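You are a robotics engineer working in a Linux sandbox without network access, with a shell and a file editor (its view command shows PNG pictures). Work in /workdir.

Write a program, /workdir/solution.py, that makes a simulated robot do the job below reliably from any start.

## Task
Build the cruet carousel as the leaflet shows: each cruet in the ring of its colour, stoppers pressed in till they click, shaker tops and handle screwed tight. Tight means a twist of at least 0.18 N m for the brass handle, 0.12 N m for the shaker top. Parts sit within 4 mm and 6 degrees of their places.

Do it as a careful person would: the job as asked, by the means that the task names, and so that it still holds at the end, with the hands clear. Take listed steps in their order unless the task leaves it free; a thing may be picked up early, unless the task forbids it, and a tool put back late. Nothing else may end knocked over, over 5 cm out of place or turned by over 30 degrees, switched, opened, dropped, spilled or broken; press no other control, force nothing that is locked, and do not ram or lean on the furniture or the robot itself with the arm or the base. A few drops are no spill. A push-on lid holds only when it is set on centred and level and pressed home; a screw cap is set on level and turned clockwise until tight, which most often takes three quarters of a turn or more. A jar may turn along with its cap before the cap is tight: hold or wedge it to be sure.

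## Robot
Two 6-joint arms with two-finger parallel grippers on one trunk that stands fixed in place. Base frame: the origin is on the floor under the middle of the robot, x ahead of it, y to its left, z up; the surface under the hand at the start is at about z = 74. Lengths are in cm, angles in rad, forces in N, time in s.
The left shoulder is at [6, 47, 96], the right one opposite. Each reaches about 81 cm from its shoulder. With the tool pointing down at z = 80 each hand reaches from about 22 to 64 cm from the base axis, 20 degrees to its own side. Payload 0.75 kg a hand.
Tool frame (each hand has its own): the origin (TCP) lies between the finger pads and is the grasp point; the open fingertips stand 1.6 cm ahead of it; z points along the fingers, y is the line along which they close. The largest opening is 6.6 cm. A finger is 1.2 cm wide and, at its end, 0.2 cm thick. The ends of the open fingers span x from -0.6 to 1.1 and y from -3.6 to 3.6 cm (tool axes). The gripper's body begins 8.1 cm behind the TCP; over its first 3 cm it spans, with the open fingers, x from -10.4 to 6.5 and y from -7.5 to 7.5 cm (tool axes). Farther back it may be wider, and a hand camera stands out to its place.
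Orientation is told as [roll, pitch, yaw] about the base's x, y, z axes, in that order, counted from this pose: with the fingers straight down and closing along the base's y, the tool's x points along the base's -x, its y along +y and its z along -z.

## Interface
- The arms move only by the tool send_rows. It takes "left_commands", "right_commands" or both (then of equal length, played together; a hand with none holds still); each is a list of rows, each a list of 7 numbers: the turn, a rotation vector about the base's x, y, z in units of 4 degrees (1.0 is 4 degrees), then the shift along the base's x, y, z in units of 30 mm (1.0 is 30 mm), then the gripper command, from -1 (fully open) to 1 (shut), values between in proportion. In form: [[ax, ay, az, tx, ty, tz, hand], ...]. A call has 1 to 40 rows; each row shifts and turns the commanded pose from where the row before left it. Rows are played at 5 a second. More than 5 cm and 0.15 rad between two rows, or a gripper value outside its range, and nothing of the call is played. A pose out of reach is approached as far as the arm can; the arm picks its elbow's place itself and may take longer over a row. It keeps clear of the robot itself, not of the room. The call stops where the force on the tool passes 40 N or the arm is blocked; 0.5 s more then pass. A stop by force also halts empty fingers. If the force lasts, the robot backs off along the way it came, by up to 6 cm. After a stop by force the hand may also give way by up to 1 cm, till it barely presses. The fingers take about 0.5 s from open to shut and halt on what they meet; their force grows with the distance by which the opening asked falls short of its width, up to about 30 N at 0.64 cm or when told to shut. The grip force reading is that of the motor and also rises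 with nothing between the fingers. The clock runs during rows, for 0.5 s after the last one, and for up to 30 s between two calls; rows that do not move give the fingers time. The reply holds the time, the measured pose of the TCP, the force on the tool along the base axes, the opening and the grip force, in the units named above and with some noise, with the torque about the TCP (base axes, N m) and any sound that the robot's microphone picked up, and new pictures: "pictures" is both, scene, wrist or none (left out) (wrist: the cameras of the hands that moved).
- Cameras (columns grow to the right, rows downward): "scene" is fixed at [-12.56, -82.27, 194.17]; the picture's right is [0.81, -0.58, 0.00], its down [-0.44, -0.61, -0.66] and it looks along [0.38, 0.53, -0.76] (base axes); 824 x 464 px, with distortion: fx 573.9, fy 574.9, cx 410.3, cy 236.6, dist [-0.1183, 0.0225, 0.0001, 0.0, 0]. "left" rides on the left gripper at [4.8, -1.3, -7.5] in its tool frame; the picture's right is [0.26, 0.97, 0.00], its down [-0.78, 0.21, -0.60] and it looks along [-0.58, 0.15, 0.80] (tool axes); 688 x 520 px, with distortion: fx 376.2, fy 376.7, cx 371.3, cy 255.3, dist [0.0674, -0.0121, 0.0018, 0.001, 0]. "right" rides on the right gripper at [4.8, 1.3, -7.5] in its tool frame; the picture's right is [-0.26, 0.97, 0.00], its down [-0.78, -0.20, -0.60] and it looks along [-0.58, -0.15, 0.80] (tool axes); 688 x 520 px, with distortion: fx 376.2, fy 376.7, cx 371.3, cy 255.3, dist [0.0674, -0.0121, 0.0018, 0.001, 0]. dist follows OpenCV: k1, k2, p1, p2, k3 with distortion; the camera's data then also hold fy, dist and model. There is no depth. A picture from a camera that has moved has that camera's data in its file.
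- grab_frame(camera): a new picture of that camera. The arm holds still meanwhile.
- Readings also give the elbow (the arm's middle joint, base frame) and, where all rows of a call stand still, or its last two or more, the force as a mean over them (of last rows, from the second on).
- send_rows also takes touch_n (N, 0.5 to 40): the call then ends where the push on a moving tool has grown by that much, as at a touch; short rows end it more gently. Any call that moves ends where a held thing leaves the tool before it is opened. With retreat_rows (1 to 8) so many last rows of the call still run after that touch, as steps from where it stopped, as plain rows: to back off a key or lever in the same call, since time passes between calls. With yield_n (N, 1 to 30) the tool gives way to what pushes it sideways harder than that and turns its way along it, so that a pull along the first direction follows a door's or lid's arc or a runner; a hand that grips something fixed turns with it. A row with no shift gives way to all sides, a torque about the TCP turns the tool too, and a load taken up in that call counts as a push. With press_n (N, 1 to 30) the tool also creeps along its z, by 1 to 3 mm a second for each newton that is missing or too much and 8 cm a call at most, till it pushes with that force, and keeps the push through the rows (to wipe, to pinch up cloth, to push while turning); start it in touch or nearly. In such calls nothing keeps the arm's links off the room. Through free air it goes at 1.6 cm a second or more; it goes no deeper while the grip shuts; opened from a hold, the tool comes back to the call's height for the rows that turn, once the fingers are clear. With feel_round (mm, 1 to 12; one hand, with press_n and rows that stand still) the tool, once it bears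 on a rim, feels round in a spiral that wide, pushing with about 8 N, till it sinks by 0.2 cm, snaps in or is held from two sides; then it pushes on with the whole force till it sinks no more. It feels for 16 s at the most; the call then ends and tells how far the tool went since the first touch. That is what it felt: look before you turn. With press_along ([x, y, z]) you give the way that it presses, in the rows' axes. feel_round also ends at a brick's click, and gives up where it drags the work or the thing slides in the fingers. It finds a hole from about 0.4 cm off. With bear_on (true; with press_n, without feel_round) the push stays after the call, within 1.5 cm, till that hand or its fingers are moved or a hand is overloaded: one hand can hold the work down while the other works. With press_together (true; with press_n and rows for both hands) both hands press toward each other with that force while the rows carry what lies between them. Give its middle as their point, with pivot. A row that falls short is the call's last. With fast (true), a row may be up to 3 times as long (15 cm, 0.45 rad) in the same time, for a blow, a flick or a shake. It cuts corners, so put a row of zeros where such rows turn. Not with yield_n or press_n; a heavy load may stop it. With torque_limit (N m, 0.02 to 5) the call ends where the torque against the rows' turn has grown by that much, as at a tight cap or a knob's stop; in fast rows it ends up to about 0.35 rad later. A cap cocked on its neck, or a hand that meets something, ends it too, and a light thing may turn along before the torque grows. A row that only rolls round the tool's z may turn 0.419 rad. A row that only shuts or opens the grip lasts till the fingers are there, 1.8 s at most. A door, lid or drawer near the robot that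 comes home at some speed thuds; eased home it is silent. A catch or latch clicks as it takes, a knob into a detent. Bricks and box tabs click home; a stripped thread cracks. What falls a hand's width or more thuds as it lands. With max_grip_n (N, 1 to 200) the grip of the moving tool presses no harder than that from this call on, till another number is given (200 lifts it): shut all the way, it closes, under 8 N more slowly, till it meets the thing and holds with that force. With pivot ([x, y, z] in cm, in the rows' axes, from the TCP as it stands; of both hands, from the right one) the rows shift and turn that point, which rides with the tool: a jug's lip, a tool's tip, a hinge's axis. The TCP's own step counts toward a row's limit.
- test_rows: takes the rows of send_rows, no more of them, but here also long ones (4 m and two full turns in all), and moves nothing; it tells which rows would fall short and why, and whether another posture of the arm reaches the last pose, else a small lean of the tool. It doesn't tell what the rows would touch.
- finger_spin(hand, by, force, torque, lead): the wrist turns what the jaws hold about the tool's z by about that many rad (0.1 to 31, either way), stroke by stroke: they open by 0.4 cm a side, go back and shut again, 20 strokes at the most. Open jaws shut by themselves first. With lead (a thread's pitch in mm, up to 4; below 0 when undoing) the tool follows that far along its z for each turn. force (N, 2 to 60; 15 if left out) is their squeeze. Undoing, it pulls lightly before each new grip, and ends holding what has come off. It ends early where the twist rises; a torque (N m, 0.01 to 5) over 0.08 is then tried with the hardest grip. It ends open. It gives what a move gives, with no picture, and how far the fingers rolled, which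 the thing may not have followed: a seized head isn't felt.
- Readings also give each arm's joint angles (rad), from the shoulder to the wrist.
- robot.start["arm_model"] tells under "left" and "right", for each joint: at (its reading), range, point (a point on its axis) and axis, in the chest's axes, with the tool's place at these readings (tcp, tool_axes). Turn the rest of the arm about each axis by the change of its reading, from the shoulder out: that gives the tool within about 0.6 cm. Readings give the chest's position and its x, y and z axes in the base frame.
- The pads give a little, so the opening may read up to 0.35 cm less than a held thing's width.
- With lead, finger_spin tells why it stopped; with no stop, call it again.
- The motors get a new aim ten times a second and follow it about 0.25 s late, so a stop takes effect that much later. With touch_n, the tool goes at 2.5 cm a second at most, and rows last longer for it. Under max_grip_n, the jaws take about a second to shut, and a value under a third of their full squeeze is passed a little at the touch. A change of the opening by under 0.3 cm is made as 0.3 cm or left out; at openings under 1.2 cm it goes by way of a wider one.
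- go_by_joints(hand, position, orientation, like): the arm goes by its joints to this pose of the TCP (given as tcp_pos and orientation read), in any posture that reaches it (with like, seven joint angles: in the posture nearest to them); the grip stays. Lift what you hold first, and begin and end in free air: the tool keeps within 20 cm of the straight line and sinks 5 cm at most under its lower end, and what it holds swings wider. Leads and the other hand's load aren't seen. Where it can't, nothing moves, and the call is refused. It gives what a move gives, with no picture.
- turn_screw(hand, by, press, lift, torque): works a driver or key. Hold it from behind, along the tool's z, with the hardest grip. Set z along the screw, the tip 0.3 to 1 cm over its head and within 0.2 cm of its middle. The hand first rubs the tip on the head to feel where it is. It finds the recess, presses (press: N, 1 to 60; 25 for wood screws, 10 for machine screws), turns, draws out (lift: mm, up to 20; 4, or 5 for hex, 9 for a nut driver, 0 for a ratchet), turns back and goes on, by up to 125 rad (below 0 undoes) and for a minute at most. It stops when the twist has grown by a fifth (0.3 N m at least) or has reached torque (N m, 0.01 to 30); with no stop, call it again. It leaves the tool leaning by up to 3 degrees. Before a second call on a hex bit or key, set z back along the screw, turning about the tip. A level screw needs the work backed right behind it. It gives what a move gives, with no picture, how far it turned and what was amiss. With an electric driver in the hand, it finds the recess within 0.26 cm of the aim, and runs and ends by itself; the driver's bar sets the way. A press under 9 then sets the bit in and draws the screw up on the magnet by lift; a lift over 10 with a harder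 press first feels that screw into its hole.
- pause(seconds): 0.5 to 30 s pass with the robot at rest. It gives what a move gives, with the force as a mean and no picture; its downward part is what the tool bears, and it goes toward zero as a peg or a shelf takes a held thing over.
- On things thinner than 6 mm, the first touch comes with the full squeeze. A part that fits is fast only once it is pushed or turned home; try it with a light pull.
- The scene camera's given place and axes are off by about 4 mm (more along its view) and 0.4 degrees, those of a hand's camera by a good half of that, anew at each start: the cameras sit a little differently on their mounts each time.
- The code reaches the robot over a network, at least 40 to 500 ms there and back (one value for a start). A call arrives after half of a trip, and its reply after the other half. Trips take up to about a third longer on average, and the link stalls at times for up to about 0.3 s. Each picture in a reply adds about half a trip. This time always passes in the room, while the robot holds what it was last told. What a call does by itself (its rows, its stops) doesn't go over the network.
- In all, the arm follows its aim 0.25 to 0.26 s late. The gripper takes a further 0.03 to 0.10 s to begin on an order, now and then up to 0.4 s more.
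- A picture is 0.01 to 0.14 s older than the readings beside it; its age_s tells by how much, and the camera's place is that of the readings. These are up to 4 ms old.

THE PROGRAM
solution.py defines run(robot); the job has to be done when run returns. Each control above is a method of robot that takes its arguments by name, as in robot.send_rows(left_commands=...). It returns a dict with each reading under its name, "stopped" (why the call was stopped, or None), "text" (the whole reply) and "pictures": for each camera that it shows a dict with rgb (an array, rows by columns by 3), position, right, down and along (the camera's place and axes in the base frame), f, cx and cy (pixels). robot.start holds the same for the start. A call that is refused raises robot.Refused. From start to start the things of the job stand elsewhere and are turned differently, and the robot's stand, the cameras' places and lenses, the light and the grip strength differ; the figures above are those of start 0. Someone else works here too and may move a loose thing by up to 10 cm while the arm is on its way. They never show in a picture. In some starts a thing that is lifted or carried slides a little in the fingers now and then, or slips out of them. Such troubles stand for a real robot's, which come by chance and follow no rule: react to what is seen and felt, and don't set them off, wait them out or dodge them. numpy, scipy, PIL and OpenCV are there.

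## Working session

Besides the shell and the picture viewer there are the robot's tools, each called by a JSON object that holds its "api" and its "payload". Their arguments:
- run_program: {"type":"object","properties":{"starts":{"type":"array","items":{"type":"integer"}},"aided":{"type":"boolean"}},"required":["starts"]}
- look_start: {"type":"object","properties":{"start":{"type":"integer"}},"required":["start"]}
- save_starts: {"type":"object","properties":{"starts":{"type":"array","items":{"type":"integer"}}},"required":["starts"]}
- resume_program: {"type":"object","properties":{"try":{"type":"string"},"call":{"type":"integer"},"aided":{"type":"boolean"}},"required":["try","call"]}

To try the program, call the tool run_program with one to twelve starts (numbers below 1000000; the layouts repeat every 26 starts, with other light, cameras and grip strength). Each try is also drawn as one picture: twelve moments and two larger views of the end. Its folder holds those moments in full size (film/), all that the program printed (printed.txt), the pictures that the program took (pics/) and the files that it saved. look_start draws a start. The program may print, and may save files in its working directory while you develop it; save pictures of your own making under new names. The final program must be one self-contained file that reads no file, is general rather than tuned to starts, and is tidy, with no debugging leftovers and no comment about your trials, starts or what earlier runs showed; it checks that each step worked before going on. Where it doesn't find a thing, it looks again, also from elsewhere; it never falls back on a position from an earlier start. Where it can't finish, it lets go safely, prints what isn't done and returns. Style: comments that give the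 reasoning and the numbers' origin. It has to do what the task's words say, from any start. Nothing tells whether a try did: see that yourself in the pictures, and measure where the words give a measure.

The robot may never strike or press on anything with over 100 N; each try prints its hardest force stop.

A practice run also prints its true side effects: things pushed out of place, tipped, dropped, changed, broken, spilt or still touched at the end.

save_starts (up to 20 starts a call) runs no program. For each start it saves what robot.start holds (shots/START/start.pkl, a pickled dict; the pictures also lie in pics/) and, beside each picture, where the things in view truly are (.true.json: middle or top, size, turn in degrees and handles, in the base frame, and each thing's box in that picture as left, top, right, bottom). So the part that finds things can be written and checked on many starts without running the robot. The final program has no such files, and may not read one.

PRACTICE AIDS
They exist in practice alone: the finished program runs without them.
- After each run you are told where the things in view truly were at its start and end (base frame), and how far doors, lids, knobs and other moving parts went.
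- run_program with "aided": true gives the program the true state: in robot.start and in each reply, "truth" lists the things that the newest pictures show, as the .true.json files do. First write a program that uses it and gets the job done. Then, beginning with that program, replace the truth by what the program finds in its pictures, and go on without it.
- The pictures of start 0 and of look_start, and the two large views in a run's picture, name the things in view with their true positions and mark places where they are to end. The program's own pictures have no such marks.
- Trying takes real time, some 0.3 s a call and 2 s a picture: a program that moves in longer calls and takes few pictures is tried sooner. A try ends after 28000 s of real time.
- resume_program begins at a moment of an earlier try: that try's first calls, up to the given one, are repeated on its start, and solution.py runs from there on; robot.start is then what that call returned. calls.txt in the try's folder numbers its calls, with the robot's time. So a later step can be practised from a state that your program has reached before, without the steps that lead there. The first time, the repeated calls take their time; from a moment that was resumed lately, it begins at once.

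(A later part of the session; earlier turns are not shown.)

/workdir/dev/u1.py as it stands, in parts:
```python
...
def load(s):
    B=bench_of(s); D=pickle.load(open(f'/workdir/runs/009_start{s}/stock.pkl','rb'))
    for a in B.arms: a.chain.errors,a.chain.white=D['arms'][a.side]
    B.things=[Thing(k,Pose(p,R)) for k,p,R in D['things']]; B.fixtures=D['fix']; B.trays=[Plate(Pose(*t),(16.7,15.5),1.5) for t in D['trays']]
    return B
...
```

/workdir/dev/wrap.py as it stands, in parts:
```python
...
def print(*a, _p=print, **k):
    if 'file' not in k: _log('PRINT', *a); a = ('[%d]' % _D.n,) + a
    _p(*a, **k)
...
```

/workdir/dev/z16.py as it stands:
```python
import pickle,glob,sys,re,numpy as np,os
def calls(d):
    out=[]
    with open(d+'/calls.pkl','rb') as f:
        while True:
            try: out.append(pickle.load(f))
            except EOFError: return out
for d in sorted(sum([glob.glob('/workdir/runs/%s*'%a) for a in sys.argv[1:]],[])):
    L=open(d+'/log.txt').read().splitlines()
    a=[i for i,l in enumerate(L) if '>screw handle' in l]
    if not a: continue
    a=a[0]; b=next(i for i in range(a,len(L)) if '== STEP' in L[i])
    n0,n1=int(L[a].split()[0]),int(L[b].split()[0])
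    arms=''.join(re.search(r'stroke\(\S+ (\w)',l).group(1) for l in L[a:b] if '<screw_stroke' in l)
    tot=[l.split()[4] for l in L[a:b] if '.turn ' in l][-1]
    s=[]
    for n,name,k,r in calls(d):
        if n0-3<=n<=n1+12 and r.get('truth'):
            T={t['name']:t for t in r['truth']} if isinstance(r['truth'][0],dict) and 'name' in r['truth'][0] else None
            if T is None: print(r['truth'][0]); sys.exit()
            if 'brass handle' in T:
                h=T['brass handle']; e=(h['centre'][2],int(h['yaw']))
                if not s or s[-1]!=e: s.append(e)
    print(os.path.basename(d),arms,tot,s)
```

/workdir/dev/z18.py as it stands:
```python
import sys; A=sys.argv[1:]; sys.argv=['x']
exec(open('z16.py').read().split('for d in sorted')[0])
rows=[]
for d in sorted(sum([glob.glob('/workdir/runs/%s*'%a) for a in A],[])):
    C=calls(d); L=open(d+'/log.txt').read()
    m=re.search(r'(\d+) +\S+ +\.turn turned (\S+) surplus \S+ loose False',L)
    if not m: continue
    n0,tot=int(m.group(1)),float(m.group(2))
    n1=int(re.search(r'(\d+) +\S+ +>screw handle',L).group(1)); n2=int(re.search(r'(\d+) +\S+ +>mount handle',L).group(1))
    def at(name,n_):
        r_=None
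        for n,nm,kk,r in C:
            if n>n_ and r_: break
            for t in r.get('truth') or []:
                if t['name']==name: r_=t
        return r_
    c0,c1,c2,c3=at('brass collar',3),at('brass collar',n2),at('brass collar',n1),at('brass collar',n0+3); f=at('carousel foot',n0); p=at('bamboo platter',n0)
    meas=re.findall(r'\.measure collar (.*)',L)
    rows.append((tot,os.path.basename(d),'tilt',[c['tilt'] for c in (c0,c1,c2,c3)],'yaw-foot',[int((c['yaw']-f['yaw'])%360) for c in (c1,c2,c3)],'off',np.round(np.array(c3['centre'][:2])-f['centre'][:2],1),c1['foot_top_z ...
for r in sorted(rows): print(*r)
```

```bash
cd /workdir; cat src/l_hands.py
```

```text
def slides(tool, part, reach, swing):
    """The twists by which a part can have slid between the pads: along them, and about the line between them."""
    spins = np.outer(np.arange(-round(swing / 0.08), round(swing / 0.08) + 1) * 0.08, tool.R[:, 1])
    shifts = shift_grid(tool.R[:, 0], tool.R[:, 2], reach, max(0.07, reach / 10))
    return np.concatenate([shifts + np.r_[np.cross(spin, part.pose.p - tool.p), spin] for spin in spins])


class Hands:
    """Taking parts, and putting them down or into their seats."""

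    def __init__(self, robot):
        self.bench = Bench(Link(robot))
        self.scout, self.carousel = Scout(self.bench), Carousel(self.bench)

    def over(self, arm, goal):
        """A pose for the empty hand well above another."""
        top = self.bench.clear_above(arm, goal)
        return arm.within_reach(top.shifted(UP * max(0.0, OVER_TRAYS - top.p[2])))

    def sight(self, thing, views):
        """Finds a loose part close to where it was."""
        things = self.bench.things
        if thing.kind != "ball":
            scan([thing], shift_grid(X_AXIS, Y_AXIS, 0.6, 0.08), views, things)
        if len(thing.pieces) > 1:
            find_spin(thing, views)
        # The hand may shade a ball's glint; if it has gone, the fingers will tell.
        if fit([([thing], (0.25, 0.25, 0, 0, 0, 0.08))], views, things)[thing] < SEEN and thing.kind != "ball":
            self.scout.miss(thing)
            raise Trouble("the %s is not where it was" % thing.kind)

    def see_carousel(self, views):
        if not self.carousel.see(views):
            raise Trouble("the carousel is not where it was")

    def come_down(self, arm, pose):
        """Lowers the empty hand. The joints' friction can pass for a touch, but not three times over."""
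        blocked = (arm.lower(pose, pace=1.5, touch_n=20) or arm.pose().p[2] > pose.p[2] + 1.0 for _ in range(3))
        if arm.pose().p[2] > pose.p[2] and all(blocked):
            raise Trouble("the %s hand met something on its way down" % arm.side)

    def close_on(self, arm, kind, goal, force):
        """Lowers the open hand onto a part and grips it.

        It comes down in stages that each make up for the last one's miss: some parts offer only 7 mm to grip.
        """
        over = arm.within_reach(self.bench.clear_above(arm, goal))
        self.come_down(arm, over)
        for _ in range(2):  # with as little as 5 mm to spare, a finger that comes down at a slant lands on the part
            if np.linalg.norm((arm.pose().apply(UP * TIP_Z) - over.apply(UP * TIP_Z))[:2]) > 0.35:
                arm.lower(over, pace=1.0)
        self.come_down(arm, goal.shifted(UP * 0.5))
        for _ in range(2):
            if arm.pose().p[2] > goal.p[2] + 0.15:
                arm.lower(goal, pace=0.3)
        arm.shut(force)
        if abs(arm.width - GRIPS[kind][0] + 0.15) > 0.4:  # the pads give by up to 3.5 mm
            raise Trouble("the fingers missed the %s" % kind)

    def pick(self, thing, plan):
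        arm, bench, goal = plan.arm, self.bench, plan.take @ plan.grip
        # The camera looks ahead of the fingers, so a hand that leans outward has the part below its picture.
        blind = self.over(arm, goal).local(thing.middle())[0] > 2.5
        if blind:
            self.sight(thing, bench.view_of(thing.middle(), 23.0))
        bench.make_way(arm, goal)
        arm.ask_opening(plan.opening)
        bench.travel(arm, self.over(arm, goal))
        if not blind:
            self.sight(thing, [arm.look()])
        frame = min(frames_of(thing), key=lambda f: np.linalg.norm(f.R - plan.take.R))
        if plan.opening < open_for(thing.kind):
            arm.line_up(arm.within_reach(bench.clear_above(arm, frame @ plan.grip)), 0.12)
        force = 20 if thing.kind == "ball" else 30  # a ball can squirt out
        try:
            self.close_on(arm, thing.kind, frame @ plan.grip, force)
        except Trouble:
            self.scout.miss(thing)
            raise
        arm.held, arm.hold = thing, arm.pose().inverse() @ thing.pose
        arm.hold.p[1] -= arm.hold.apply(UP * GRIPS[thing.kind][2])[1]  # the fingers have centred it
        bench.rise(arm)

    def let_go(self, arm):
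        """Opens the fingers to where they have most room, lest one of them drags the part along, and lifts the hand."""
        arm.relax()
        pose = arm.pose()
        if arm.held:
            arm.held.pose, arm.held = arm.held_pose(), None
        if arm.grip == 1.0:
            posts = self.bench.posts()
            posts = posts[posts[:, 3] > pose.apply(UP * TIP_Z)[2] + 0.3]
            widths = np.minimum(arm.opening + RELEASE * np.array([1.0, 1.4, 1.9, 2.4]), FULL_OPENING)
            arm.set_opening(max(widths, key=lambda width: gap(pose.apply(finger_points(width)), posts)))
        self.bench.rise(arm)

    def look(self, arm, host=None):
        """Measures how the part lies in the hand and, in the same pictures, where its host is.

        Tells whether the part shows in the hand about as it was taken.
        """
        views, things, part = self.bench.views(arm), self.bench.things, arm.held
        loose = [([part], (0.1, 0.1, 0.1, 0.03, 0.03, 0.03))]
        if host:
            self.see_carousel(views)
            loose.append((self.carousel.parts(), (0.05, 0.05, 0.03, 0.003, 0.003, 0.01)))
            if host.kind in CRUETS:  # it has 1.3 mm of play in its ring
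                scan([host], shift_grid(X_AXIS, Y_AXIS, 0.22, 0.05), views, things)
                loose.append(([host], (0.08, 0.08, 0.03, 0.005, 0.005, 0)))
        tool, trials = views[0].tool, []
        # If it shows poorly, it may have slid in the fingers; but a wide search also finds more by chance.
        for reach, swing, chance in ((0.4, 0.0, 0.0), (1.2, 0.5, 0.04)):
            part.pose = tool @ arm.hold
            if part.kind != "ball":
                scan([part], slides(tool, part, reach, swing), views, things)
            share = fit(loose, views, things, (4, 3, 2, 2), True)[part]
            trials.append((share - chance, tool.inverse() @ part.pose))
            if share > LIKELY:
                break
        share, hold = max(trials, key=lambda trial: trial[0])
        if share > SEEN:
            arm.hold = hold
        return share > SEEN or part.kind == "ball"

    def passes(self, arm, seat, R, catch, aside):
        """Pushes the part 5 mm past a height at which it could catch; tells whether it went."""
        arm.push(arm.holding_at(seat.place(catch - 0.5) + aside, R), pace=0.5)
        x, y, z = arm.held_pose().p - seat.place()
        return z < catch - 0.17 and math.hypot(x, y) < 0.5

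    def insert(self, arm, seat, R):
        """Brings the held part into its seat, with the hand's axes near R."""
        bench, entry = self.bench, seat.catches[0]
        near = arm.holding_at(seat.place(entry + 2.5), R)
        bench.watch(arm, seat.place(entry), [near.shifted(-UP * 2.0), near.shifted(UP * 4.0)])
        top = arm.within_reach(bench.clear_above(arm, near))
        bench.travel(arm, top)
        if top.p[2] > near.p[2] + 0.6:  # the way down passes close by other parts
            self.look(arm, seat.host)
        for attempt in range(7):
            arm.approach(arm.holding_at(seat.place(entry + 1.0), R), pace=1.5)
            if not self.look(arm, seat.host):
                raise Trouble("the %s does not lie in the hand as it should" % arm.held.kind)
            # After two failures the pictures may be off by a millimetre: try all round.
            aside = heading(2.4 * attempt) * (0.12 if attempt > 1 else 0.0)
            arm.line_up(arm.holding_at(seat.place(entry + 0.35) + aside, R), seat.tolerance)
            if all(self.passes(arm, seat, R, catch, aside) for catch in seat.catches):
                arm.push(arm.holding_at(seat.place(seat.lowest) + aside, R), pace=0.6)
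                # One that stays 4 mm above its rest is cocked; if it does so thrice, it is the height that errs.
                if arm.held_pose().p[2] < seat.place(seat.lowest + 0.65)[2] or attempt > 1:
                    return
        raise Trouble("the %s does not go in" % arm.held.kind)

    def mount(self, thing, seat, plan):
        """Takes a part to its seat, and makes sure that it stays there."""
        arm = plan.arm
        self.pick(thing, plan)
        self.bench.link.clicked = False
        self.insert(arm, seat, (plan.put @ plan.grip).R)
        self.let_go(arm)
        if not self.carousel.takes(self.bench.views(arm), thing, seat):
            self.scout.miss(thing)
            raise Trouble("the %s does not show in its seat" % thing.kind)

    def free_spots(self, thing, arms):
        """The roomiest places on the trays for a part, preferably near it and in easy reach of one of the arms."""
        bench = self.bench
        grid = np.array([(x, y, 0.0) for x in np.arange(-14, 15.0) for y in np.arange(-13, 14.0)])
        spots = np.concatenate([tray.pose.apply(grid) for tray in bench.trays])
        spots[:, 2] = TRAY
        posts = bench.posts(thing)
        posts = posts[posts[:, 3] > TRAY + 0.2]
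        room = (np.linalg.norm(spots[:, None, :2] - posts[:, :2], axis=2) - posts[:, 2]).min(axis=1) - thing.size
        far = np.min([arm.distance(spots) for arm in arms], axis=0)
        merit = np.minimum(room, 4.0) - 0.04 * thing.away(spots) - 0.1 * np.abs(far - 46.0) - 100.0 * (room < 0.3)
        best = []
        while len(best) < 3 and (not best or merit.max() > -50.0):
            best.append(spots[merit.argmax()])
            merit[np.linalg.norm(spots - best[-1], axis=1) < 4.0] = -math.inf
        return best

    def put_down(self, arm, frame, R, doubted=False):
        """Sets the held part down in a frame, with the hand's axes near R. Where in doubt, it is searched for anew."""
        bench, thing, axis = self.bench, arm.held, frame.R[:, 2]
        goal = arm.holding_at(frame.p, R, axis)
        bench.make_way(arm, goal)
        bench.observer = None
        bench.travel(arm, arm.within_reach(bench.clear_above(arm, goal, 2.0)))
        doubted |= not self.look(arm)
        arm.approach(arm.holding_at(frame.p + UP * 0.6, R, axis), pace=1.2)
        arm.push(arm.holding_at(frame.p - UP * 0.2, R, axis), pace=0.3)
        self.let_go(arm)
        thing.pose = Pose([*thing.pose.p[:2], frame.p[2]], frame.R)
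        if doubted:
            self.scout.miss(thing)

    def put_back(self, arm):
        """Returns the held part to a tray, the way up that it is."""
        thing = arm.held
        self.bench.rise(arm)
        thing.pose = arm.held_pose()
        rest = min(rests(thing.kind), key=lambda r: abs(r.tilt() - thing.pose.tilt()))
        frames = [resting(thing.kind, rest, spot, k * math.pi / 12)
                  for spot in self.free_spots(thing, [arm]) for k in range(24)]
        x, y, _ = thing.pose.R[:, 2]
        grip = Pose(thing.pose.p, turn(UP * math.atan2(y, x)) @ rest.R).inverse() @ arm.pose()
        _, frame = best_stance(arm, frames, grip, [arm.opening + RELEASE], self.bench.posts(), None, 3.0)
        if frame is None:
            raise Trouble("there is no place for the %s" % thing.kind)
        self.put_down(arm, frame, (frame @ grip).R, doubted=True)  # the trouble may be that it is upside down

    def set_up(self, thing, make_room=True):
        """Moves a part one step nearer to standing upright in a roomy place.

        One that is upside down, or lies where the hand can't raise it, is first laid down crosswise to
        the arm: there the wrist can lean either way. If it is hemmed in, a neighbour is moved instead.
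        """
        bench, spots, now = self.bench, self.free_spots(thing, self.bench.arms), thing.pose
        stood = [frame for spot in spots for frame in frames_at(spot)]
        plan = Plan() if thing.inverted() else bench.plan(thing, stood, 3.0)
        for spot, yaw in itertools.product(spots, (1.8, -1.8, 1.2, -1.2, 2.4, -2.4)):
            if plan.sound() or thing.upright():
                break
            bearing = min(bench.arms, key=lambda arm: arm.distance(spot)).bearing(spot)
            laid = thing.pose = resting(thing.kind, rests(thing.kind)[1], spot, bearing + yaw)
            raisable, thing.pose = bench.plan(thing, stood, 3.0).sound(), now
            if raisable:
                plan = max(plan, bench.plan(thing, frames_at(laid.p, laid.R[:, 2]), 3.0), key=lambda p: p.merit)
        if not plan.bearable():
            others = [t for t in bench.things if t.upright() and t is not thing and t not in self.carousel.parts()]
            others = [t for t in others if t.away(thing.middle()) < t.radius + 10.0]  # the hand's body is that wide
            if not (others and make_room):
                self.scout.miss(thing)  # it may have been mistaken, so it is searched for anew
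                raise Trouble("there is no clear grip for the %s" % thing.kind)
            return self.set_up(max(others, key=lambda t: t.height - t.away(thing.middle())), False)
        self.pick(thing, plan)
        self.put_down(plan.arm, plan.put, (plan.put @ plan.grip).R)
```

```bash
cd /workdir; for d in runs/02[2-9]_* runs/03[01]_*; do [ -f $d/log.txt ] || continue; n=$(grep -c "screw handle" $d/log.txt); [ $n -gt 0 ] || continue; echo "$(basename $d) truth=$(python - <<E
import pickle
try:
    f=open('$d/calls.pkl','rb'); k=0
    for i in range(8): k+=bool(pickle.load(f)[3].get('truth'))
    print(k)
except Exception as e: print('x')
E
) $(awk '/>screw handle/{f=1} f&&/\.turn /{a=$0} /== STEP/{if(f&&a!=""){print a; exit}}' $d/log.txt)"; done
```

```text
025_start0 truth=8 
025_start1 truth=8 
025_start19 truth=8 
025_start24 truth=8 
025_start3 truth=8 
027_start11 truth=8  505  978.4  .turn turned 50.71 stiff 0.56 push 2 loose False
027_start12 truth=8  493  933.2  .turn turned 57.08 stiff 0.00 push 2 loose True
027_start19 truth=8  338  625.2  .turn turned 2.17 stiff 0.00 push 2 loose True
027_start2 truth=8  483  868.5  .turn turned 53.51 stiff 0.14 push 2 loose False
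027_start20 truth=8  458  877.0  .turn turned 36.75 stiff 0.42 push 2 loose False
027_start3 truth=8  416  755.1  .turn turned 36.19 stiff 0.07 push 2 loose False
027_start6 truth=8  494 1050.5  .turn turned 38.50 stiff 0.14 push 2 loose False
027_start7 truth=8  342  597.3  .turn turned 28.80 stiff 0.00 push 2 loose True
027_start9 truth=8  385  781.9  .turn turned 10.85 stiff 0.00 push 2 loose True
028_start13 truth=8  433  872.7  .turn turned 38.99 stiff 0.35 loose False
028_start14 truth=8  499 1070.8  .turn turned 39.13 stiff 0.56 loose False
028_start15 truth=8  495  928.2  .turn turned 39.41 stiff 0.49 loose False
028_start16 truth=8  465  841.1  .turn turned 38.50 stiff 0.28 loose False
028_start17 truth=8  461  827.2  .turn turned 38.78 stiff 0.56 loose False
028_start21 truth=8  441  809.9  .turn turned 38.99 stiff 0.56 loose False
028_start22 truth=8  441  926.9  .turn turned 38.71 stiff 0.14 loose False
028_start23 truth=8  504  990.3  .turn turned 38.64 stiff 0.14 loose False
028_start25 truth=8  476  873.9  .turn turned 39.06 stiff 0.42 loose False
029_start29 truth=8  421  928.8  .turn turned 36.61 surplus 0.49 loose False
029_start30 truth=8  477  851.5  .turn turned 38.29 surplus 0.36 loose False
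029_start31 truth=8  393  766.1  .turn turned 14.91 surplus 0.00 loose True
029_start35 truth=8  595 1094.3  .turn turned 38.50 surplus 0.35 loose False
029_start36 truth=8  476  918.1  .turn turned 38.64 surplus 0.33 loose False
029_start37 truth=8  447  806.4  .turn turned 38.92 surplus 0.32 loose False
029_start44 truth=8  415  785.8  .turn turned 36.19 surplus 0.45 loose False
029_start45 truth=8  546  996.5  .turn turned 39.20 surplus 0.34 loose False
029_start46 truth=8  472  877.0  .turn turned 38.57 surplus 0.42 loose False
029_start52 truth=8  436  903.1  .turn turned 36.19 surplus 0.40 loose False
```

```bash
cd /workdir/dev; sed -i 's/surplus \\S+ loose False/(?:surplus|stiff) .*loose False/' z18.py; sed -i "s/'yaw-foot',\[int((c\['yaw'\]-f\['yaw'\])%360) for c in (c1,c2,c3)\]/'yaw-foot',[int((c['yaw']-f['yaw'])%45) for c in (c2,c3)],'collar',int(c2['yaw']%45),'foot',int(f['yaw']%45),'plat',int((c2['yaw']-p['yaw'])%45)/" z18.py;  PYTHONPATH=.:$PYTHONPATH python z18.py 027 028 029 032 033 035 | cut -c1-130
```

```text
36.19 027_start3 tilt [0, 1, 1, 0] yaw-foot [4, 4] collar 11 foot 7 plat 43 off [-0.1  0. ] [80.9, 81.8] [80.9, 81.8] [2.8, 2.8, 0
36.19 029_start44 tilt [0, 4, 4, 0] yaw-foot [19, 15] collar 9 foot 35 plat 9 off [-0.1 -0.1] [80.8, 81.9] [80.8, 81.9] [2.8, 2.8,
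36.19 029_start52 tilt [0, 4, 4, 0] yaw-foot [24, 18] collar 20 foot 41 plat 39 off [-0.1  0.1] [80.8, 81.8] [80.8, 81.8] [2.8, 2.
36.4 032_start63 tilt [0, 4, 4, 0] yaw-foot [18, 16] collar 31 foot 13 plat 16 off [0.  0.1] [80.8, 81.8] [80.8, 81.8] [2.8, 2.8, 
36.4 033_start98 tilt [0, 4, 4, 0] yaw-foot [22, 20] collar 10 foot 33 plat 42 off [-0.1  0. ] [80.8, 81.8] [80.8, 81.8] [2.8, 2.8
36.54 032_start62 tilt [0, 4, 4, 0] yaw-foot [6, 5] collar 22 foot 16 plat 23 off [0.  0.1] [80.8, 81.9] [80.8, 81.9] [2.8, 2.8, 0
36.54 033_start78 tilt [0, 4, 4, 0] yaw-foot [23, 19] collar 21 foot 43 plat 38 off [0.  0.1] [80.8, 81.8] [80.8, 81.8] [2.8, 2.8,
36.54 033_start80 tilt [0, 4, 4, 0] yaw-foot [21, 18] collar 8 foot 32 plat 37 off [0. 0.] [80.8, 81.9] [80.8, 81.9] [2.8, 2.8, 0.
36.61 029_start29 tilt [0, 4, 4, 0] yaw-foot [4, 2] collar 12 foot 8 plat 43 off [0. 0.] [80.8, 81.8] [80.8, 81.8] [2.8, 2.8, 0.8]
36.68 033_start103 tilt [0, 4, 4, 0] yaw-foot [8, 4] collar 21 foot 13 plat 7 off [0.  0.1] [80.8, 81.9] [80.8, 81.8] [2.8, 2.8, 0
36.68 035_start89 tilt [0, 4, 4, 0] yaw-foot [9, 5] collar 21 foot 12 plat 7 off [0. 0.] [80.8, 81.9] [80.8, 81.9] [2.8, 2.8, 0.8]
36.75 027_start20 tilt [0, 1, 4, 0] yaw-foot [5, 1] collar 25 foot 20 plat 12 off [0. 0.] [80.9, 81.8] [80.8, 81.8] [2.8, 2.8, 0.8
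36.82 032_start59 tilt [0, 4, 4, 0] yaw-foot [22, 13] collar 7 foot 30 plat 10 off [0.  0.1] [80.8, 81.8] [80.8, 81.9] [2.8, 2.8, 
38.29 029_start30 tilt [0, 4, 4, 0] yaw-foot [31, 17] collar 40 foot 9 plat 24 off [0. 0.] [80.8, 81.8] [80.8, 81.8] [2.8, 2.8, 0.
38.43 032_start71 tilt [0, 4, 4, 0] yaw-foot [34, 8] collar 7 foot 18 plat 25 off [0. 0.] [80.8, 81.8] [80.8, 81.8] [2.8, 2.8, 0.8
38.43 035_start48 tilt [0, 4, 4, 0] yaw-foot [15, 1] collar 40 foot 25 plat 41 off [0. 0.] [80.8, 81.8] [80.8, 81.8] [2.8, 2.8, 0.
38.5 027_start6 tilt [0, 4, 4, 0] yaw-foot [31, 19] collar 7 foot 21 plat 22 off [0. 0.] [80.8, 81.9] [80.8, 81.9] [2.8, 2.8, 0.8]
38.5 028_start16 tilt [0, 0, 0, 0] yaw-foot [36, 21] collar 8 foot 17 plat 38 off [0. 0.] [80.9, 81.7] [80.9, 81.7] [2.8, 2.8, 0.8
38.5 029_start35 tilt [0, 4, 4, 0] yaw-foot [31, 6] collar 35 foot 4 plat 13 off [ 0.  -0.1] [80.8, 81.9] [80.8, 81.9] [2.8, 2.8, 
38.57 029_start46 tilt [0, 4, 4, 0] yaw-foot [31, 5] collar 8 foot 22 plat 38 off [0. 0.] [80.8, 81.8] [80.8, 81.8] [2.8, 2.8, 0.8
38.57 032_start60 tilt [0, 4, 4, 0] yaw-foot [33, 18] collar 9 foot 21 plat 40 off [0. 0.] [80.8, 81.8] [80.8, 81.8] [2.8, 2.8, 0.
38.57 035_start42 tilt [0, 1, 1, 0] yaw-foot [36, 20] collar 8 foot 17 plat 39 off [0. 0.] [80.9, 81.7] [80.9, 81.7] [2.8, 2.8, 0.
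38.57 035_start93 tilt [0, 4, 4, 0] yaw-foot [1, 27] collar 9 foot 8 plat 41 off [0. 0.] [80.8, 81.8] [80.8, 81.8] [2.8, 2.8, 0.8]
38.64 028_start23 tilt [0, 4, 4, 0] yaw-foot [22, 20] collar 8 foot 31 plat 38 off [0. 0.] [80.8, 81.8] [80.8, 81.8] [2.8, 2.8, 0.
38.64 029_start36 tilt [0, 0, 0, 0] yaw-foot [18, 44] collar 33 foot 15 plat 33 off [0. 0.] [80.9, 81.7] [80.9, 81.7] [2.8, 2.8, 0
38.64 035_start27 tilt [0, 4, 4, 0] yaw-foot [29, 5] collar 43 foot 14 plat 27 off [0. 0.] [80.8, 81.9] [80.8, 81.8] [2.8, 2.8, 0.
38.71 028_start22 tilt [0, 1, 1, 0] yaw-foot [11, 2] collar 33 foot 22 plat 35 off [0. 0.] [80.9, 81.7] [80.9, 81.7] [2.8, 2.8, 0.
38.78 028_start17 tilt [0, 4, 4, 0] yaw-foot [35, 9] collar 43 foot 8 plat 28 off [0. 0.] [80.8, 81.8] [80.8, 81.8] [2.8, 2.8, 0.8
38.78 033_start96 tilt [0, 4, 4, 0] yaw-foot [37, 25] collar 29 foot 37 plat 29 off [0. 0.] [80.8, 81.9] [80.8, 81.9] [2.8, 2.8, 0
38.78 035_start32 tilt [0, 4, 4, 0] yaw-foot [44, 27] collar 22 foot 23 plat 36 off [0. 0.] [80.8, 81.8] [80.8, 81.8] [2.8, 2.8, 0
38.78 035_start72 tilt [0, 4, 4, 0] yaw-foot [30, 6] collar 8 foot 23 plat 38 off [0. 0.] [80.8, 81.8] [80.8, 81.8] [2.8, 2.8, 0.8
38.78 035_start95 tilt [0, 4, 4, 0] yaw-foot [33, 13] collar 42 foot 9 plat 27 off [0. 0.] [80.8, 81.8] [80.8, 81.8] [2.8, 2.8, 0.
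38.85 033_start101 tilt [0, 4, 4, 0] yaw-foot [30, 7] collar 5 foot 20 plat 36 off [0. 0.] [80.8, 81.8] [80.8, 81.8] [2.8, 2.8, 0.
38.85 033_start82 tilt [0, 4, 4, 0] yaw-foot [44, 26] collar 8 foot 9 plat 39 off [0. 0.] [80.8, 81.8] [80.8, 81.9] [2.8, 2.8, 0.8
38.85 033_start95 tilt [0, 4, 4, 0] yaw-foot [1, 28] collar 8 foot 7 plat 38 off [0. 0.] [80.8, 81.9] [80.8, 81.9] [2.8, 2.8, 0.8]
38.85 033_start99 tilt [0, 4, 4, 0] yaw-foot [15, 0] collar 36 foot 21 plat 35 off [0. 0.] [80.8, 81.9] [80.8, 81.9] [2.8, 2.8, 0.
38.85 035_start39 tilt [0, 4, 4, 0] yaw-foot [30, 7] collar 8 foot 23 plat 41 off [0. 0.] [80.8, 81.9] [80.8, 81.9] [2.8, 2.8, 0.8
38.92 029_start37 tilt [0, 4, 4, 0] yaw-foot [16, 0] collar 38 foot 22 plat 24 off [0. 0.] [80.8, 81.8] [80.8, 81.8] [2.8, 2.8, 0.
38.92 032_start64 tilt [0, 4, 4, 0] yaw-foot [33, 6] collar 7 foot 19 plat 38 off [0. 0.] [80.8, 81.8] [80.8, 81.8] [2.8, 2.8, 0.8
38.92 035_start50 tilt [0, 4, 4, 0] yaw-foot [43, 25] collar 23 foot 25 plat 23 off [0. 0.] [80.8, 81.8] [80.8, 81.8] [2.8, 2.8, 0
38.99 028_start13 tilt [0, 4, 4, 0] yaw-foot [19, 1] collar 42 foot 23 plat 30 off [0.  0.1] [80.8, 81.9] [80.8, 81.9] [2.8, 2.8, 
38.99 028_start21 tilt [0, 4, 4, 0] yaw-foot [14, 34] collar 35 foot 21 plat 34 off [0. 0.] [80.8, 81.8] [80.8, 81.8] [2.8, 2.8, 0
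38.99 032_start57 tilt [0, 4, 4, 0] yaw-foot [41, 21] collar 35 foot 39 plat 24 off [ 0.  -0.1] [80.8, 81.9] [80.8, 81.9] [2.8, 2.
38.99 033_start93 tilt [0, 3, 3, 0] yaw-foot [43, 23] collar 7 foot 9 plat 37 off [0. 0.] [80.8, 81.8] [80.8, 81.8] [2.8, 2.8, 0.8
39.06 028_start25 tilt [0, 4, 4, 0] yaw-foot [10, 31] collar 22 foot 12 plat 9 off [0. 0.] [80.8, 81.9] [80.8, 81.8] [2.8, 2.8, 0.
39.06 032_start55 tilt [0, 4, 4, 0] yaw-foot [2, 27] collar 10 foot 8 plat 40 off [0. 0.] [80.8, 81.8] [80.8, 81.8] [2.8, 2.8, 0.8
39.06 032_start66 tilt [0, 4, 4, 0] yaw-foot [9, 30] collar 24 foot 15 plat 11 off [0. 0.] [80.8, 81.9] [80.8, 81.9] [2.8, 2.8, 0.
39.13 028_start14 tilt [0, 4, 4, 0] yaw-foot [37, 10] collar 6 foot 14 plat 37 off [0. 0.] [80.8, 81.8] [80.8, 81.8] [2.8, 2.8, 0.
39.2 029_start45 tilt [0, 4, 4, 0] yaw-foot [38, 24] collar 21 foot 28 plat 38 off [0. 0.] [80.8, 81.9] [80.8, 81.9] [2.8, 2.8, 0.
39.41 028_start15 tilt [0, 4, 4, 0] yaw-foot [5, 28] collar 28 foot 23 plat 15 off [0. 0.] [80.8, 81.8] [80.8, 81.8] [2.8, 2.8, 0.
39.41 029_start31 tilt [0, 4, 4, 0] yaw-foot [38, 28] collar 6 foot 13 plat 21 off [0. 0.] [80.8, 81.8] [80.8, 81.8] [2.8, 2.8, 0.
40.53 027_start9 tilt [0, 4, 4, 0] yaw-foot [12, 30] collar 22 foot 10 plat 39 off [0. 0.] [80.8, 81.9] [80.8, 81.9] [2.8, 2.8, 0.
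41.3 032_start61 tilt [0, 4, 4, 0] yaw-foot [36, 7] collar 0 foot 9 plat 17 off [0. 0.] [80.8, 81.9] [80.8, 81.9] [2.8, 2.8, 0.8] 
48.19 027_start19 tilt [0, 1, 1, 0] yaw-foot [18, 31] collar 4 foot 31 plat 19 off [0. 0.] [80.9, 81.8] [80.9, 81.8] [2.8, 2.8, 0.
50.71 027_start11 tilt [0, 4, 4, 0] yaw-foot [40, 10] collar 8 foot 13 plat 38 off [0. 0.] [80.8, 81.8] [80.8, 81.8] [2.8, 2.8, 0.
53.51 027_start2 tilt [0, 4, 4, 0] yaw-foot [22, 2] collar 7 foot 30 plat 39 off [0. 0.] [80.8, 81.9] [80.8, 81.9] [2.8, 2.8, 0.8]
62.19 027_start7 tilt [0, 4, 4, 0] yaw-foot [24, 2] collar 7 foot 28 plat 12 off [0. 0.] [80.8, 81.8] [80.8, 81.8] [2.8, 2.8, 0.8]
64.71 027_start12 tilt [0, 4, 4, 0] yaw-foot [37, 8] collar 9 foot 17 plat 44 off [0. 0.] [80.8, 81.8] [80.8, 81.8] [2.8, 2.8, 0.8
```

```bash
cd /workdir; cat src/h_plan.py src/k_carousel.py
```

```text
# Per kind: the width gripped, the lowest height on the part that a fingertip may come to, and the
# height at which it is best gripped (cm above its underside).
GRIPS = {
    "foot": (1.2, 2.0, 3.4),
    "cage": (2.8, 1.15, 1.5),
    "ball": (2.0, 0.7, 1.0),
    "platter": (3.38, 1.3, 2.4),
    "collar": (2.8, 0.13, 0.5),
    "handle": (2.5, 4.2, 5.25),
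    "pepper": (4.0, 2.0, 3.3),
    "salt": (4.0, 2.0, 3.3),
    "chilli": (4.0, 2.2, 3.5),
    "vinegar": (4.0, 2.4, 3.7),
    "soy": (4.0, 2.4, 3.7),
    "lid": (1.38, 1.45, 2.05),
    "stopper": (2.2, 1.1, 1.7),
    "top": (3.32, 0.3, 0.9),
}


def grip_pose(kind, lean, x=PAD_X):
    """The tool's pose in a part's own axes when it holds the part with this lean, at x across the pads."""
    _, lowest, best = GRIPS[kind]
    corner = 0.6 * abs(math.sin(lean))  # a leaning fingertip dips by half its width
    depth = float(np.clip((best - lowest - corner) / math.cos(lean), 0.2, TIP_Z))
    R = attitude(0.0, lean)
    return Pose(UP * (lowest + corner + depth * math.cos(lean)) - R @ [x, 0.0, TIP_Z - depth], R)


def side_grip(kind, lean):
    """Like grip_pose, for turning a part over: the fingertips keep 2 mm off the ground, whether it lies or stands."""
    width, _, best = GRIPS[kind]
    sine, cosine = abs(math.sin(lean)), math.cos(lean)
    height = best - 0.15
    below = height if cosine > 0 else KINDS[kind][0][0].height - height
    lying = (width / 2 - 0.2 - 0.6 * abs(cosine)) / sine
    standing = (below - 0.2 - 0.6 * sine) / max(abs(cosine), 0.01)
    depth = min(TIP_Z, lying, standing)
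    R = attitude(0.0, lean)
    return Pose(UP * height - R @ [PAD_X, 0.0, TIP_Z - max(depth, 0.2)], R)


def gap(points, posts, above=1.0):
    """The least distance from points to posts (x, y, radius, top); height over a post counts above times."""
    low, high = points.min(axis=0), points.max(axis=0)
    grown = posts[:, 2:3] + 3.0
    posts = posts[((posts[:, :2] > low[:2] - grown) & (posts[:, :2] < high[:2] + grown)).all(axis=1)
                  & (posts[:, 3] > low[2] - 3.0)]
    if not len(posts):
        return 3.0
    points = points[points[:, 2] < posts[:, 3].max() + 3.0]
    beside = np.hypot(points[:, :1] - posts[:, 0], points[:, 1:2] - posts[:, 1]) - posts[:, 2]
    over = (points[:, 2:] - posts[:, 3]) * above
    return min(3.0, float(np.where((beside > 0) & (over > 0), np.hypot(beside, over), np.maximum(beside, over)).min()))


def hand_gap(pose, openings, posts, own=None):
    """How clear of the posts the hand is at these openings; of the gripped part's own, only its body has to be.

    Fingertips may come close above a surface: heights are well known, and a touch there does no harm.
    """
    body = gap(pose.apply(BODY_POINTS), posts if own is None else np.r_[posts, own])
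    fingers = np.concatenate([finger_points(opening) for opening in openings])
    return min(gap(pose.apply(fingers), posts, above=6.0), body - 0.4)


def frames_at(point, axis=UP):
    """The axes that a part at point, along axis, can be given for gripping it, as it is round.

    For one that stands they differ in yaw. Round one that lies the fingers have to close level,
    which leaves two.
    """
    if abs(axis[2]) > 0.94:
        axis, ys = UP * np.sign(axis[2]), [heading(math.pi / 2 + k * math.pi / 12) for k in range(24)]
    else:
        ys = [sign * unit(np.cross(UP, axis)) for sign in (1.0, -1.0)]
    return [Pose(point, np.c_[np.cross(y, axis), y, axis]) for y in ys]


def frames_of(thing):
    return frames_at(thing.pose.p, thing.pose.R[:, 2])


def best_stance(arm, frames, grip, openings, posts, own, rise):
    """Among a part's frames the one in which the hand is best off: (merit, frame).

    The hand has to reach it, also rise higher up, and to keep clear on the way down.
    """
    best = (-math.inf, None)
    for frame in frames:
        pose = frame @ grip
        left = min(arm.reach_left(pose), arm.reach_left(pose.shifted(UP * rise)))
        q = arm.joints_for(pose) if left > 0 else None
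        if q is None:
            continue
        # Best are postures near the plain one, which leave the wrist room to turn either way.
        merit = 0.04 * min(left, 6.0) - 0.07 * abs(q[5]) - 0.1 * abs(q[3]) - max(0.0, 0.45 - q[4])
        if merit + 1.0 > best[0]:
            clear = min(hand_gap(pose.shifted(UP * up), openings, posts, own) for up in (0.0, 2.5))
            merit += min(clear, 0.5) + 0.5 * min(clear, 1.0) + 4.0 * min(clear - 0.25, 0.0)
            best = max(best, (merit, frame), key=lambda b: b[0])
    return best


class Plan:
    """How a part is to be moved: the arm, the grip, the opening, and the part's frames where it is taken and put."""

    def __init__(self, merit=-math.inf, arm=None, grip=None, opening=None, take=None, put=None):
        self.merit, self.arm, self.grip, self.opening, self.take, self.put = merit, arm, grip, opening, take, put

    def sound(self):
        """Whether it is in reach and touches nothing; best_stance gives about 1 for an easy stance."""
        return self.merit > -0.6

    def bearable(self):
        """Whether the hand brushes nothing by more than 2 mm, which is the margin in the posts' sizes."""
        return self.merit > -7.5


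def open_for(kind, spare=0.8):
    """The opening on the way down to a part, with so much to spare on each side."""
    return min(GRIPS[kind][0] + 2 * spare, FULL_OPENING)


SPARES = {0.8: 0.0, 0.5: 0.3, 0.3: 0.6}  # where room is short it may be less: what each costs in merit
RELEASE = 1.0  # the fingers open by this much to let go


# Per kind (cm): the height of its seat over its host's underside, the heights over the seat at which
# it can catch on the way down, how high it stays when merely set on, and how well it has to be lined up.
FITS = {
    "cage": (1.55, (7.6, 5.3), 0.0, 0.14),
    "ball": (0.0, (1.0,), 0.0, 0.2),
    "platter": (3.55, (5.6, 3.3), 0.0, 0.14),
    "collar": (6.88, (2.27,), 0.0, 0.09),
    "handle": (7.68, (1.47,), 0.74, 0.09),
    **dict.fromkeys(CRUETS, (1.03, (0.77,), 0.0, 0.14)),
    "lid": (4.12, (0.68,), 0.0, 0.09),
    "stopper": (6.72, (0.9,), 0.1, 0.09),
    "top": (4.66, (1.34,), 0.51, 0.09),
}
HOSTS = {"lid": ("chilli",), "stopper": ("soy", "vinegar"), "top": ("salt", "pepper")}


class Seat:
    """The place of one part on its host."""

    def __init__(self, kind, host, offset):
        height, self.catches, self.proud, self.tolerance = FITS[kind]
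        self.host, self.offset = host, offset + UP * height
        # It is pushed a little onto its rest; a ball is dropped, as the fingers reach below its middle.
        self.lowest = 0.4 if kind == "ball" else self.proud - 0.25
        # From above, heights err by up to 4 mm; a cruet that has caught on its ring stands 8 mm high.
        self.highest = self.proud + (0.5 if kind in CRUETS else 0.3)
        self.loose = self.proud > 0  # it has yet to be screwed down, pressed in or righted
        self.turned = 0.0
        self.shows, self.doubted = True, False  # whether its part showed at the last review; was ever seen too high

    def place(self, above=0.0):
        return self.host.pose.apply(self.offset) + UP * above

    def holds(self, thing):
        """Whether a thing sits in it: by the task's 4 mm and 6 degrees, but for a thread not yet screwed down."""
        x, y, z = thing.pose.p - self.place()
        return math.hypot(x, y) < 0.4 and -0.3 < z < self.highest and thing.pose.tilt() < 0.1

    def leans(self, thing):
        """Whether a thing is both off to the side and aslant, as it is on a host that leans by 5 degrees or more."""
        return np.linalg.norm((thing.pose.p - self.place())[:2]) > 0.4 and thing.pose.tilt() > 0.07


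class Carousel:
    """The foot and the parts on it. They are taken to spin as one with the rotor: the cage, later the platter."""

    def __init__(self, bench):
        self.bench, self.foot = bench, None
        self.seats = {}
        self.covered = {}  # the same for the parts that the platter hides
        self.rotor = None
        self.rings = None  # the cruet that belongs in each of the platter's rings

    def parts(self):
        return [self.foot, *self.seats]

    def lacks(self, kind):
        """How many parts of a kind are still to be mounted."""
        return COUNTS[kind] - sum(part.kind == kind for part in (*self.covered, *self.seats))

    def open_seats(self, kind):
        if kind == "ball":
            spots = [(self.rotor, offset) for _, offset in self.rotor.pieces[1:]]
        elif kind in CRUETS:
            spots = [(self.rotor, self.rotor.pieces[1 + self.rings.index(kind)][1])]
        else:
            spots = [(part, np.zeros(3)) for part in self.parts() if part.kind in HOSTS.get(kind, ("foot",))]
        taken = [seat.place() for part, seat in self.seats.items() if part.kind == kind]
        seats = [Seat(kind, *spot) for spot in spots]
        return [seat for seat in seats if all(np.linalg.norm(seat.place() - place) > 1.0 for place in taken)]

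    def add(self, thing, seat):
        if thing.kind in DECKS:
            self.covered, self.seats, self.rotor = self.seats, {}, thing
            self.bench.things = [other for other in self.bench.things if other not in self.covered]
            self.foot.pose = Pose(self.foot.pose.p, thing.pose.R)
        self.seats[thing] = seat
        self.arrange()

    def remove(self, thing):
        del self.seats[thing]
        if thing is self.rotor:
            self.covered, self.seats, self.rotor = {}, self.covered, next(iter(self.covered), None)
            self.bench.things += self.seats

    def takes(self, views, thing, seat):
        """Counts a part as mounted if the views show the carousel with the part in its seat."""
        before = self.foot.pose
        self.add(thing, seat)
        if not (self.see(views) and self.measure(views, thing, seat) and seat.holds(thing)):
            self.remove(thing)
            self.foot.pose = before
        self.arrange()
        return thing in self.seats

    def spin(self):
        return self.foot.pose.yaw()

    def arrange(self, spin=0.0):
        """Stands the foot level on the table, spun on by an angle, and puts each part at its seat."""
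        x, y, _ = self.foot.pose.p
        R = turn(UP * (self.spin() + spin))
        self.foot.pose = Pose([x, y, TABLE], R)
        for thing, seat in self.seats.items():
            thing.pose = Pose(seat.place(seat.proud), R)

    @contextlib.contextmanager
    def spun(self, angle):
        """Imagines it spun on by an angle."""
        self.arrange(angle)
        yield
        self.arrange(-angle)

    def find_spin(self, views, reach):
        """Spins it by up to reach to where it matches best; in sectors, as outlines change with the spin."""
        trials, fine = [], np.outer(np.arange(-13, 14) * 0.008, [0, 0, 0, 0, 0, 1])
        for sector in np.arange(-round(reach / 0.2), round(reach / 0.2) + 1) * 0.2:
            with self.spun(sector):
                twist, score = best_twist(self.parts(), fine, views, self.bench.things)
            trials.append((score - 0.03 * abs(sector), sector + twist[5]))
        self.arrange(max(trials)[1])

    def see(self, views):
        """Finds its place, close to where it was, and its spin; tells whether it shows there."""
        before = self.foot.pose
        for reach in (0.0, 2.5):
            if self.match(views, reach) > SEEN:
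                return True
            self.foot.pose = before
            self.arrange()
            for view in views:
                view.update()
        return False

    def match(self, views, reach):
        """Fits it to the views, after a search within reach; returns the share of its edges that show."""
        self.arrange()
        parts, things = self.parts(), self.bench.things
        if reach:  # by the discs' rims alone, which look the same at any spin
            rims = [Thing(part.kind, part.pose, rims_only=True) for part in parts if part.kind in DECKS]
            shift = best_twist(rims, shift_grid(X_AXIS, Y_AXIS, reach, 0.1), views, things)[0]
            self.foot.pose = self.foot.pose.moved(shift)
        if self.rotor:
            self.find_spin(views, math.pi / (len(self.rotor.pieces) - 1))
        # Play in the wrist puts each view off by up to 6 mm of its own.
        self.arrange()
        shifts = [best_twist(parts, shift_grid(X_AXIS, Y_AXIS, 0.72, 0.08), [view], things)[0][:3] for view in views]
        for view, shift in zip(views, shifts):
            view.shift(shifts[0] - shift)
        self.foot.pose = self.foot.pose.shifted(shifts[0])
        self.find_spin(views, 0.0)
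        if self.rings:
            self.count_rings(views)
        shares = fit([(parts, (0.2, 0.2, 0.05, 0.01, 0.01, 0.02))], views, things, (4, 3, 2), True)
        return shares[self.rotor or self.foot]

    def measure(self, views, thing, seat):
        """Finds a part that should be at its seat, by itself; tells whether it shows there."""
        things = self.bench.things
        thing.pose = Pose(seat.place(seat.proud), turn(UP * thing.pose.yaw()))
        if thing.kind == "ball":
            return fit([([thing], (0.1, 0.1, 0, 0, 0, 0))], views, things, (5, 3, 2, 2), True)[thing] > SEEN
        if thing.kind in DECKS:
            find_spin(thing, views)
        start, rises = thing.pose, np.arange(-0.1, seat.catches[-1] + 0.3, 0.04) - seat.proud
        scan([thing], np.outer(rises, [0, 0, 1, 0, 0, 0]), views, things)
        share = fit([([thing], (0.15, 0.15, 0.15, 0.03, 0.03, 0.03))], views, things, (5, 3, 2, 2), True)[thing]
        if share < SURE and thing.kind not in DECKS:  # it may sit askew; but a wide search finds more by chance
            found, thing.pose = thing.pose, start
            askew = self.find_askew(views, thing, rises[::3]) - 0.13
            share, thing.pose = max((share, found), (askew, thing.pose), key=lambda trial: trial[0])
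        # The rims of an empty seat can pass for those of its part, so they must not show themselves.
        return share > max(SEEN, showing_through(thing, seat.host, views, things) + 0.12)

    def find_askew(self, views, thing, rises):
        """Searches for a part up to 1 cm and 25 degrees off where it is thought to be; returns the share that shows."""
        things, level, trials = self.bench.things, thing.pose, []
        shifts = np.concatenate([shift_grid(X_AXIS, Y_AXIS, 1.0, 0.1) + np.r_[UP * rise, 0, 0, 0] for rise in rises])
        for tip in [np.zeros(3)] + [0.09 * math.sqrt(k) * heading(2.4 * k) for k in range(1, 20)]:
            thing.pose = level.moved(np.r_[-np.cross(tip, UP * thing.height / 2), tip])
            scan([thing], shifts, views, things)
            share = fit([([thing], (0.1, 0.1, 0.1, 0.06, 0.06, 0))], views, things, (5, 3, 2, 2))[thing]
            trials.append((share, thing.pose))
            if share > SURE + 0.1:
                break
        share, thing.pose = max(trials, key=lambda trial: trial[0])
        return share

    def ring_gaps(self, views, kinds):
        """For each ring, how unlike each of these cruets its colour is; zeros for one that does not show."""
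        colours = [self.rotor.colours(views, self.bench.things, piece) for piece in range(1, 6)]
        return np.array([[colour_gap(own, kind) if len(own) > 8 else 0.0 for kind in kinds] for own in colours])

    def read_rings(self, views):
        """Gives each ring the cruet of its colour."""
        gaps = self.ring_gaps(views, CRUETS)
        rings, cruets = linear_sum_assignment(gaps)
        if not (gaps.any(axis=1) & (gaps[rings, cruets] < 0.8)).all():
            raise Trouble("the rings' colours are unclear")
        self.rings = [CRUETS[k] for k in cruets]

    def count_rings(self, views):
        """Edges tell the spin only up to a fifth of a turn; the rings' colours tell the rest."""
        gaps = self.ring_gaps(views, self.rings)
        costs = [np.trace(np.roll(gaps, -fifths, axis=0)) for fifths in range(5)]
        if min(costs) < costs[0] - 0.8:
            self.arrange(np.argmin(costs) * 2 * math.pi / 5)

    def spin_to_face(self, point, arm):
        """The spin that brings a point on the rotor nearest to an arm."""
        x, y, _ = point - self.foot.pose.p
        return wrap(arm.bearing(self.foot.pose.p) + math.pi - math.atan2(y, x))
```

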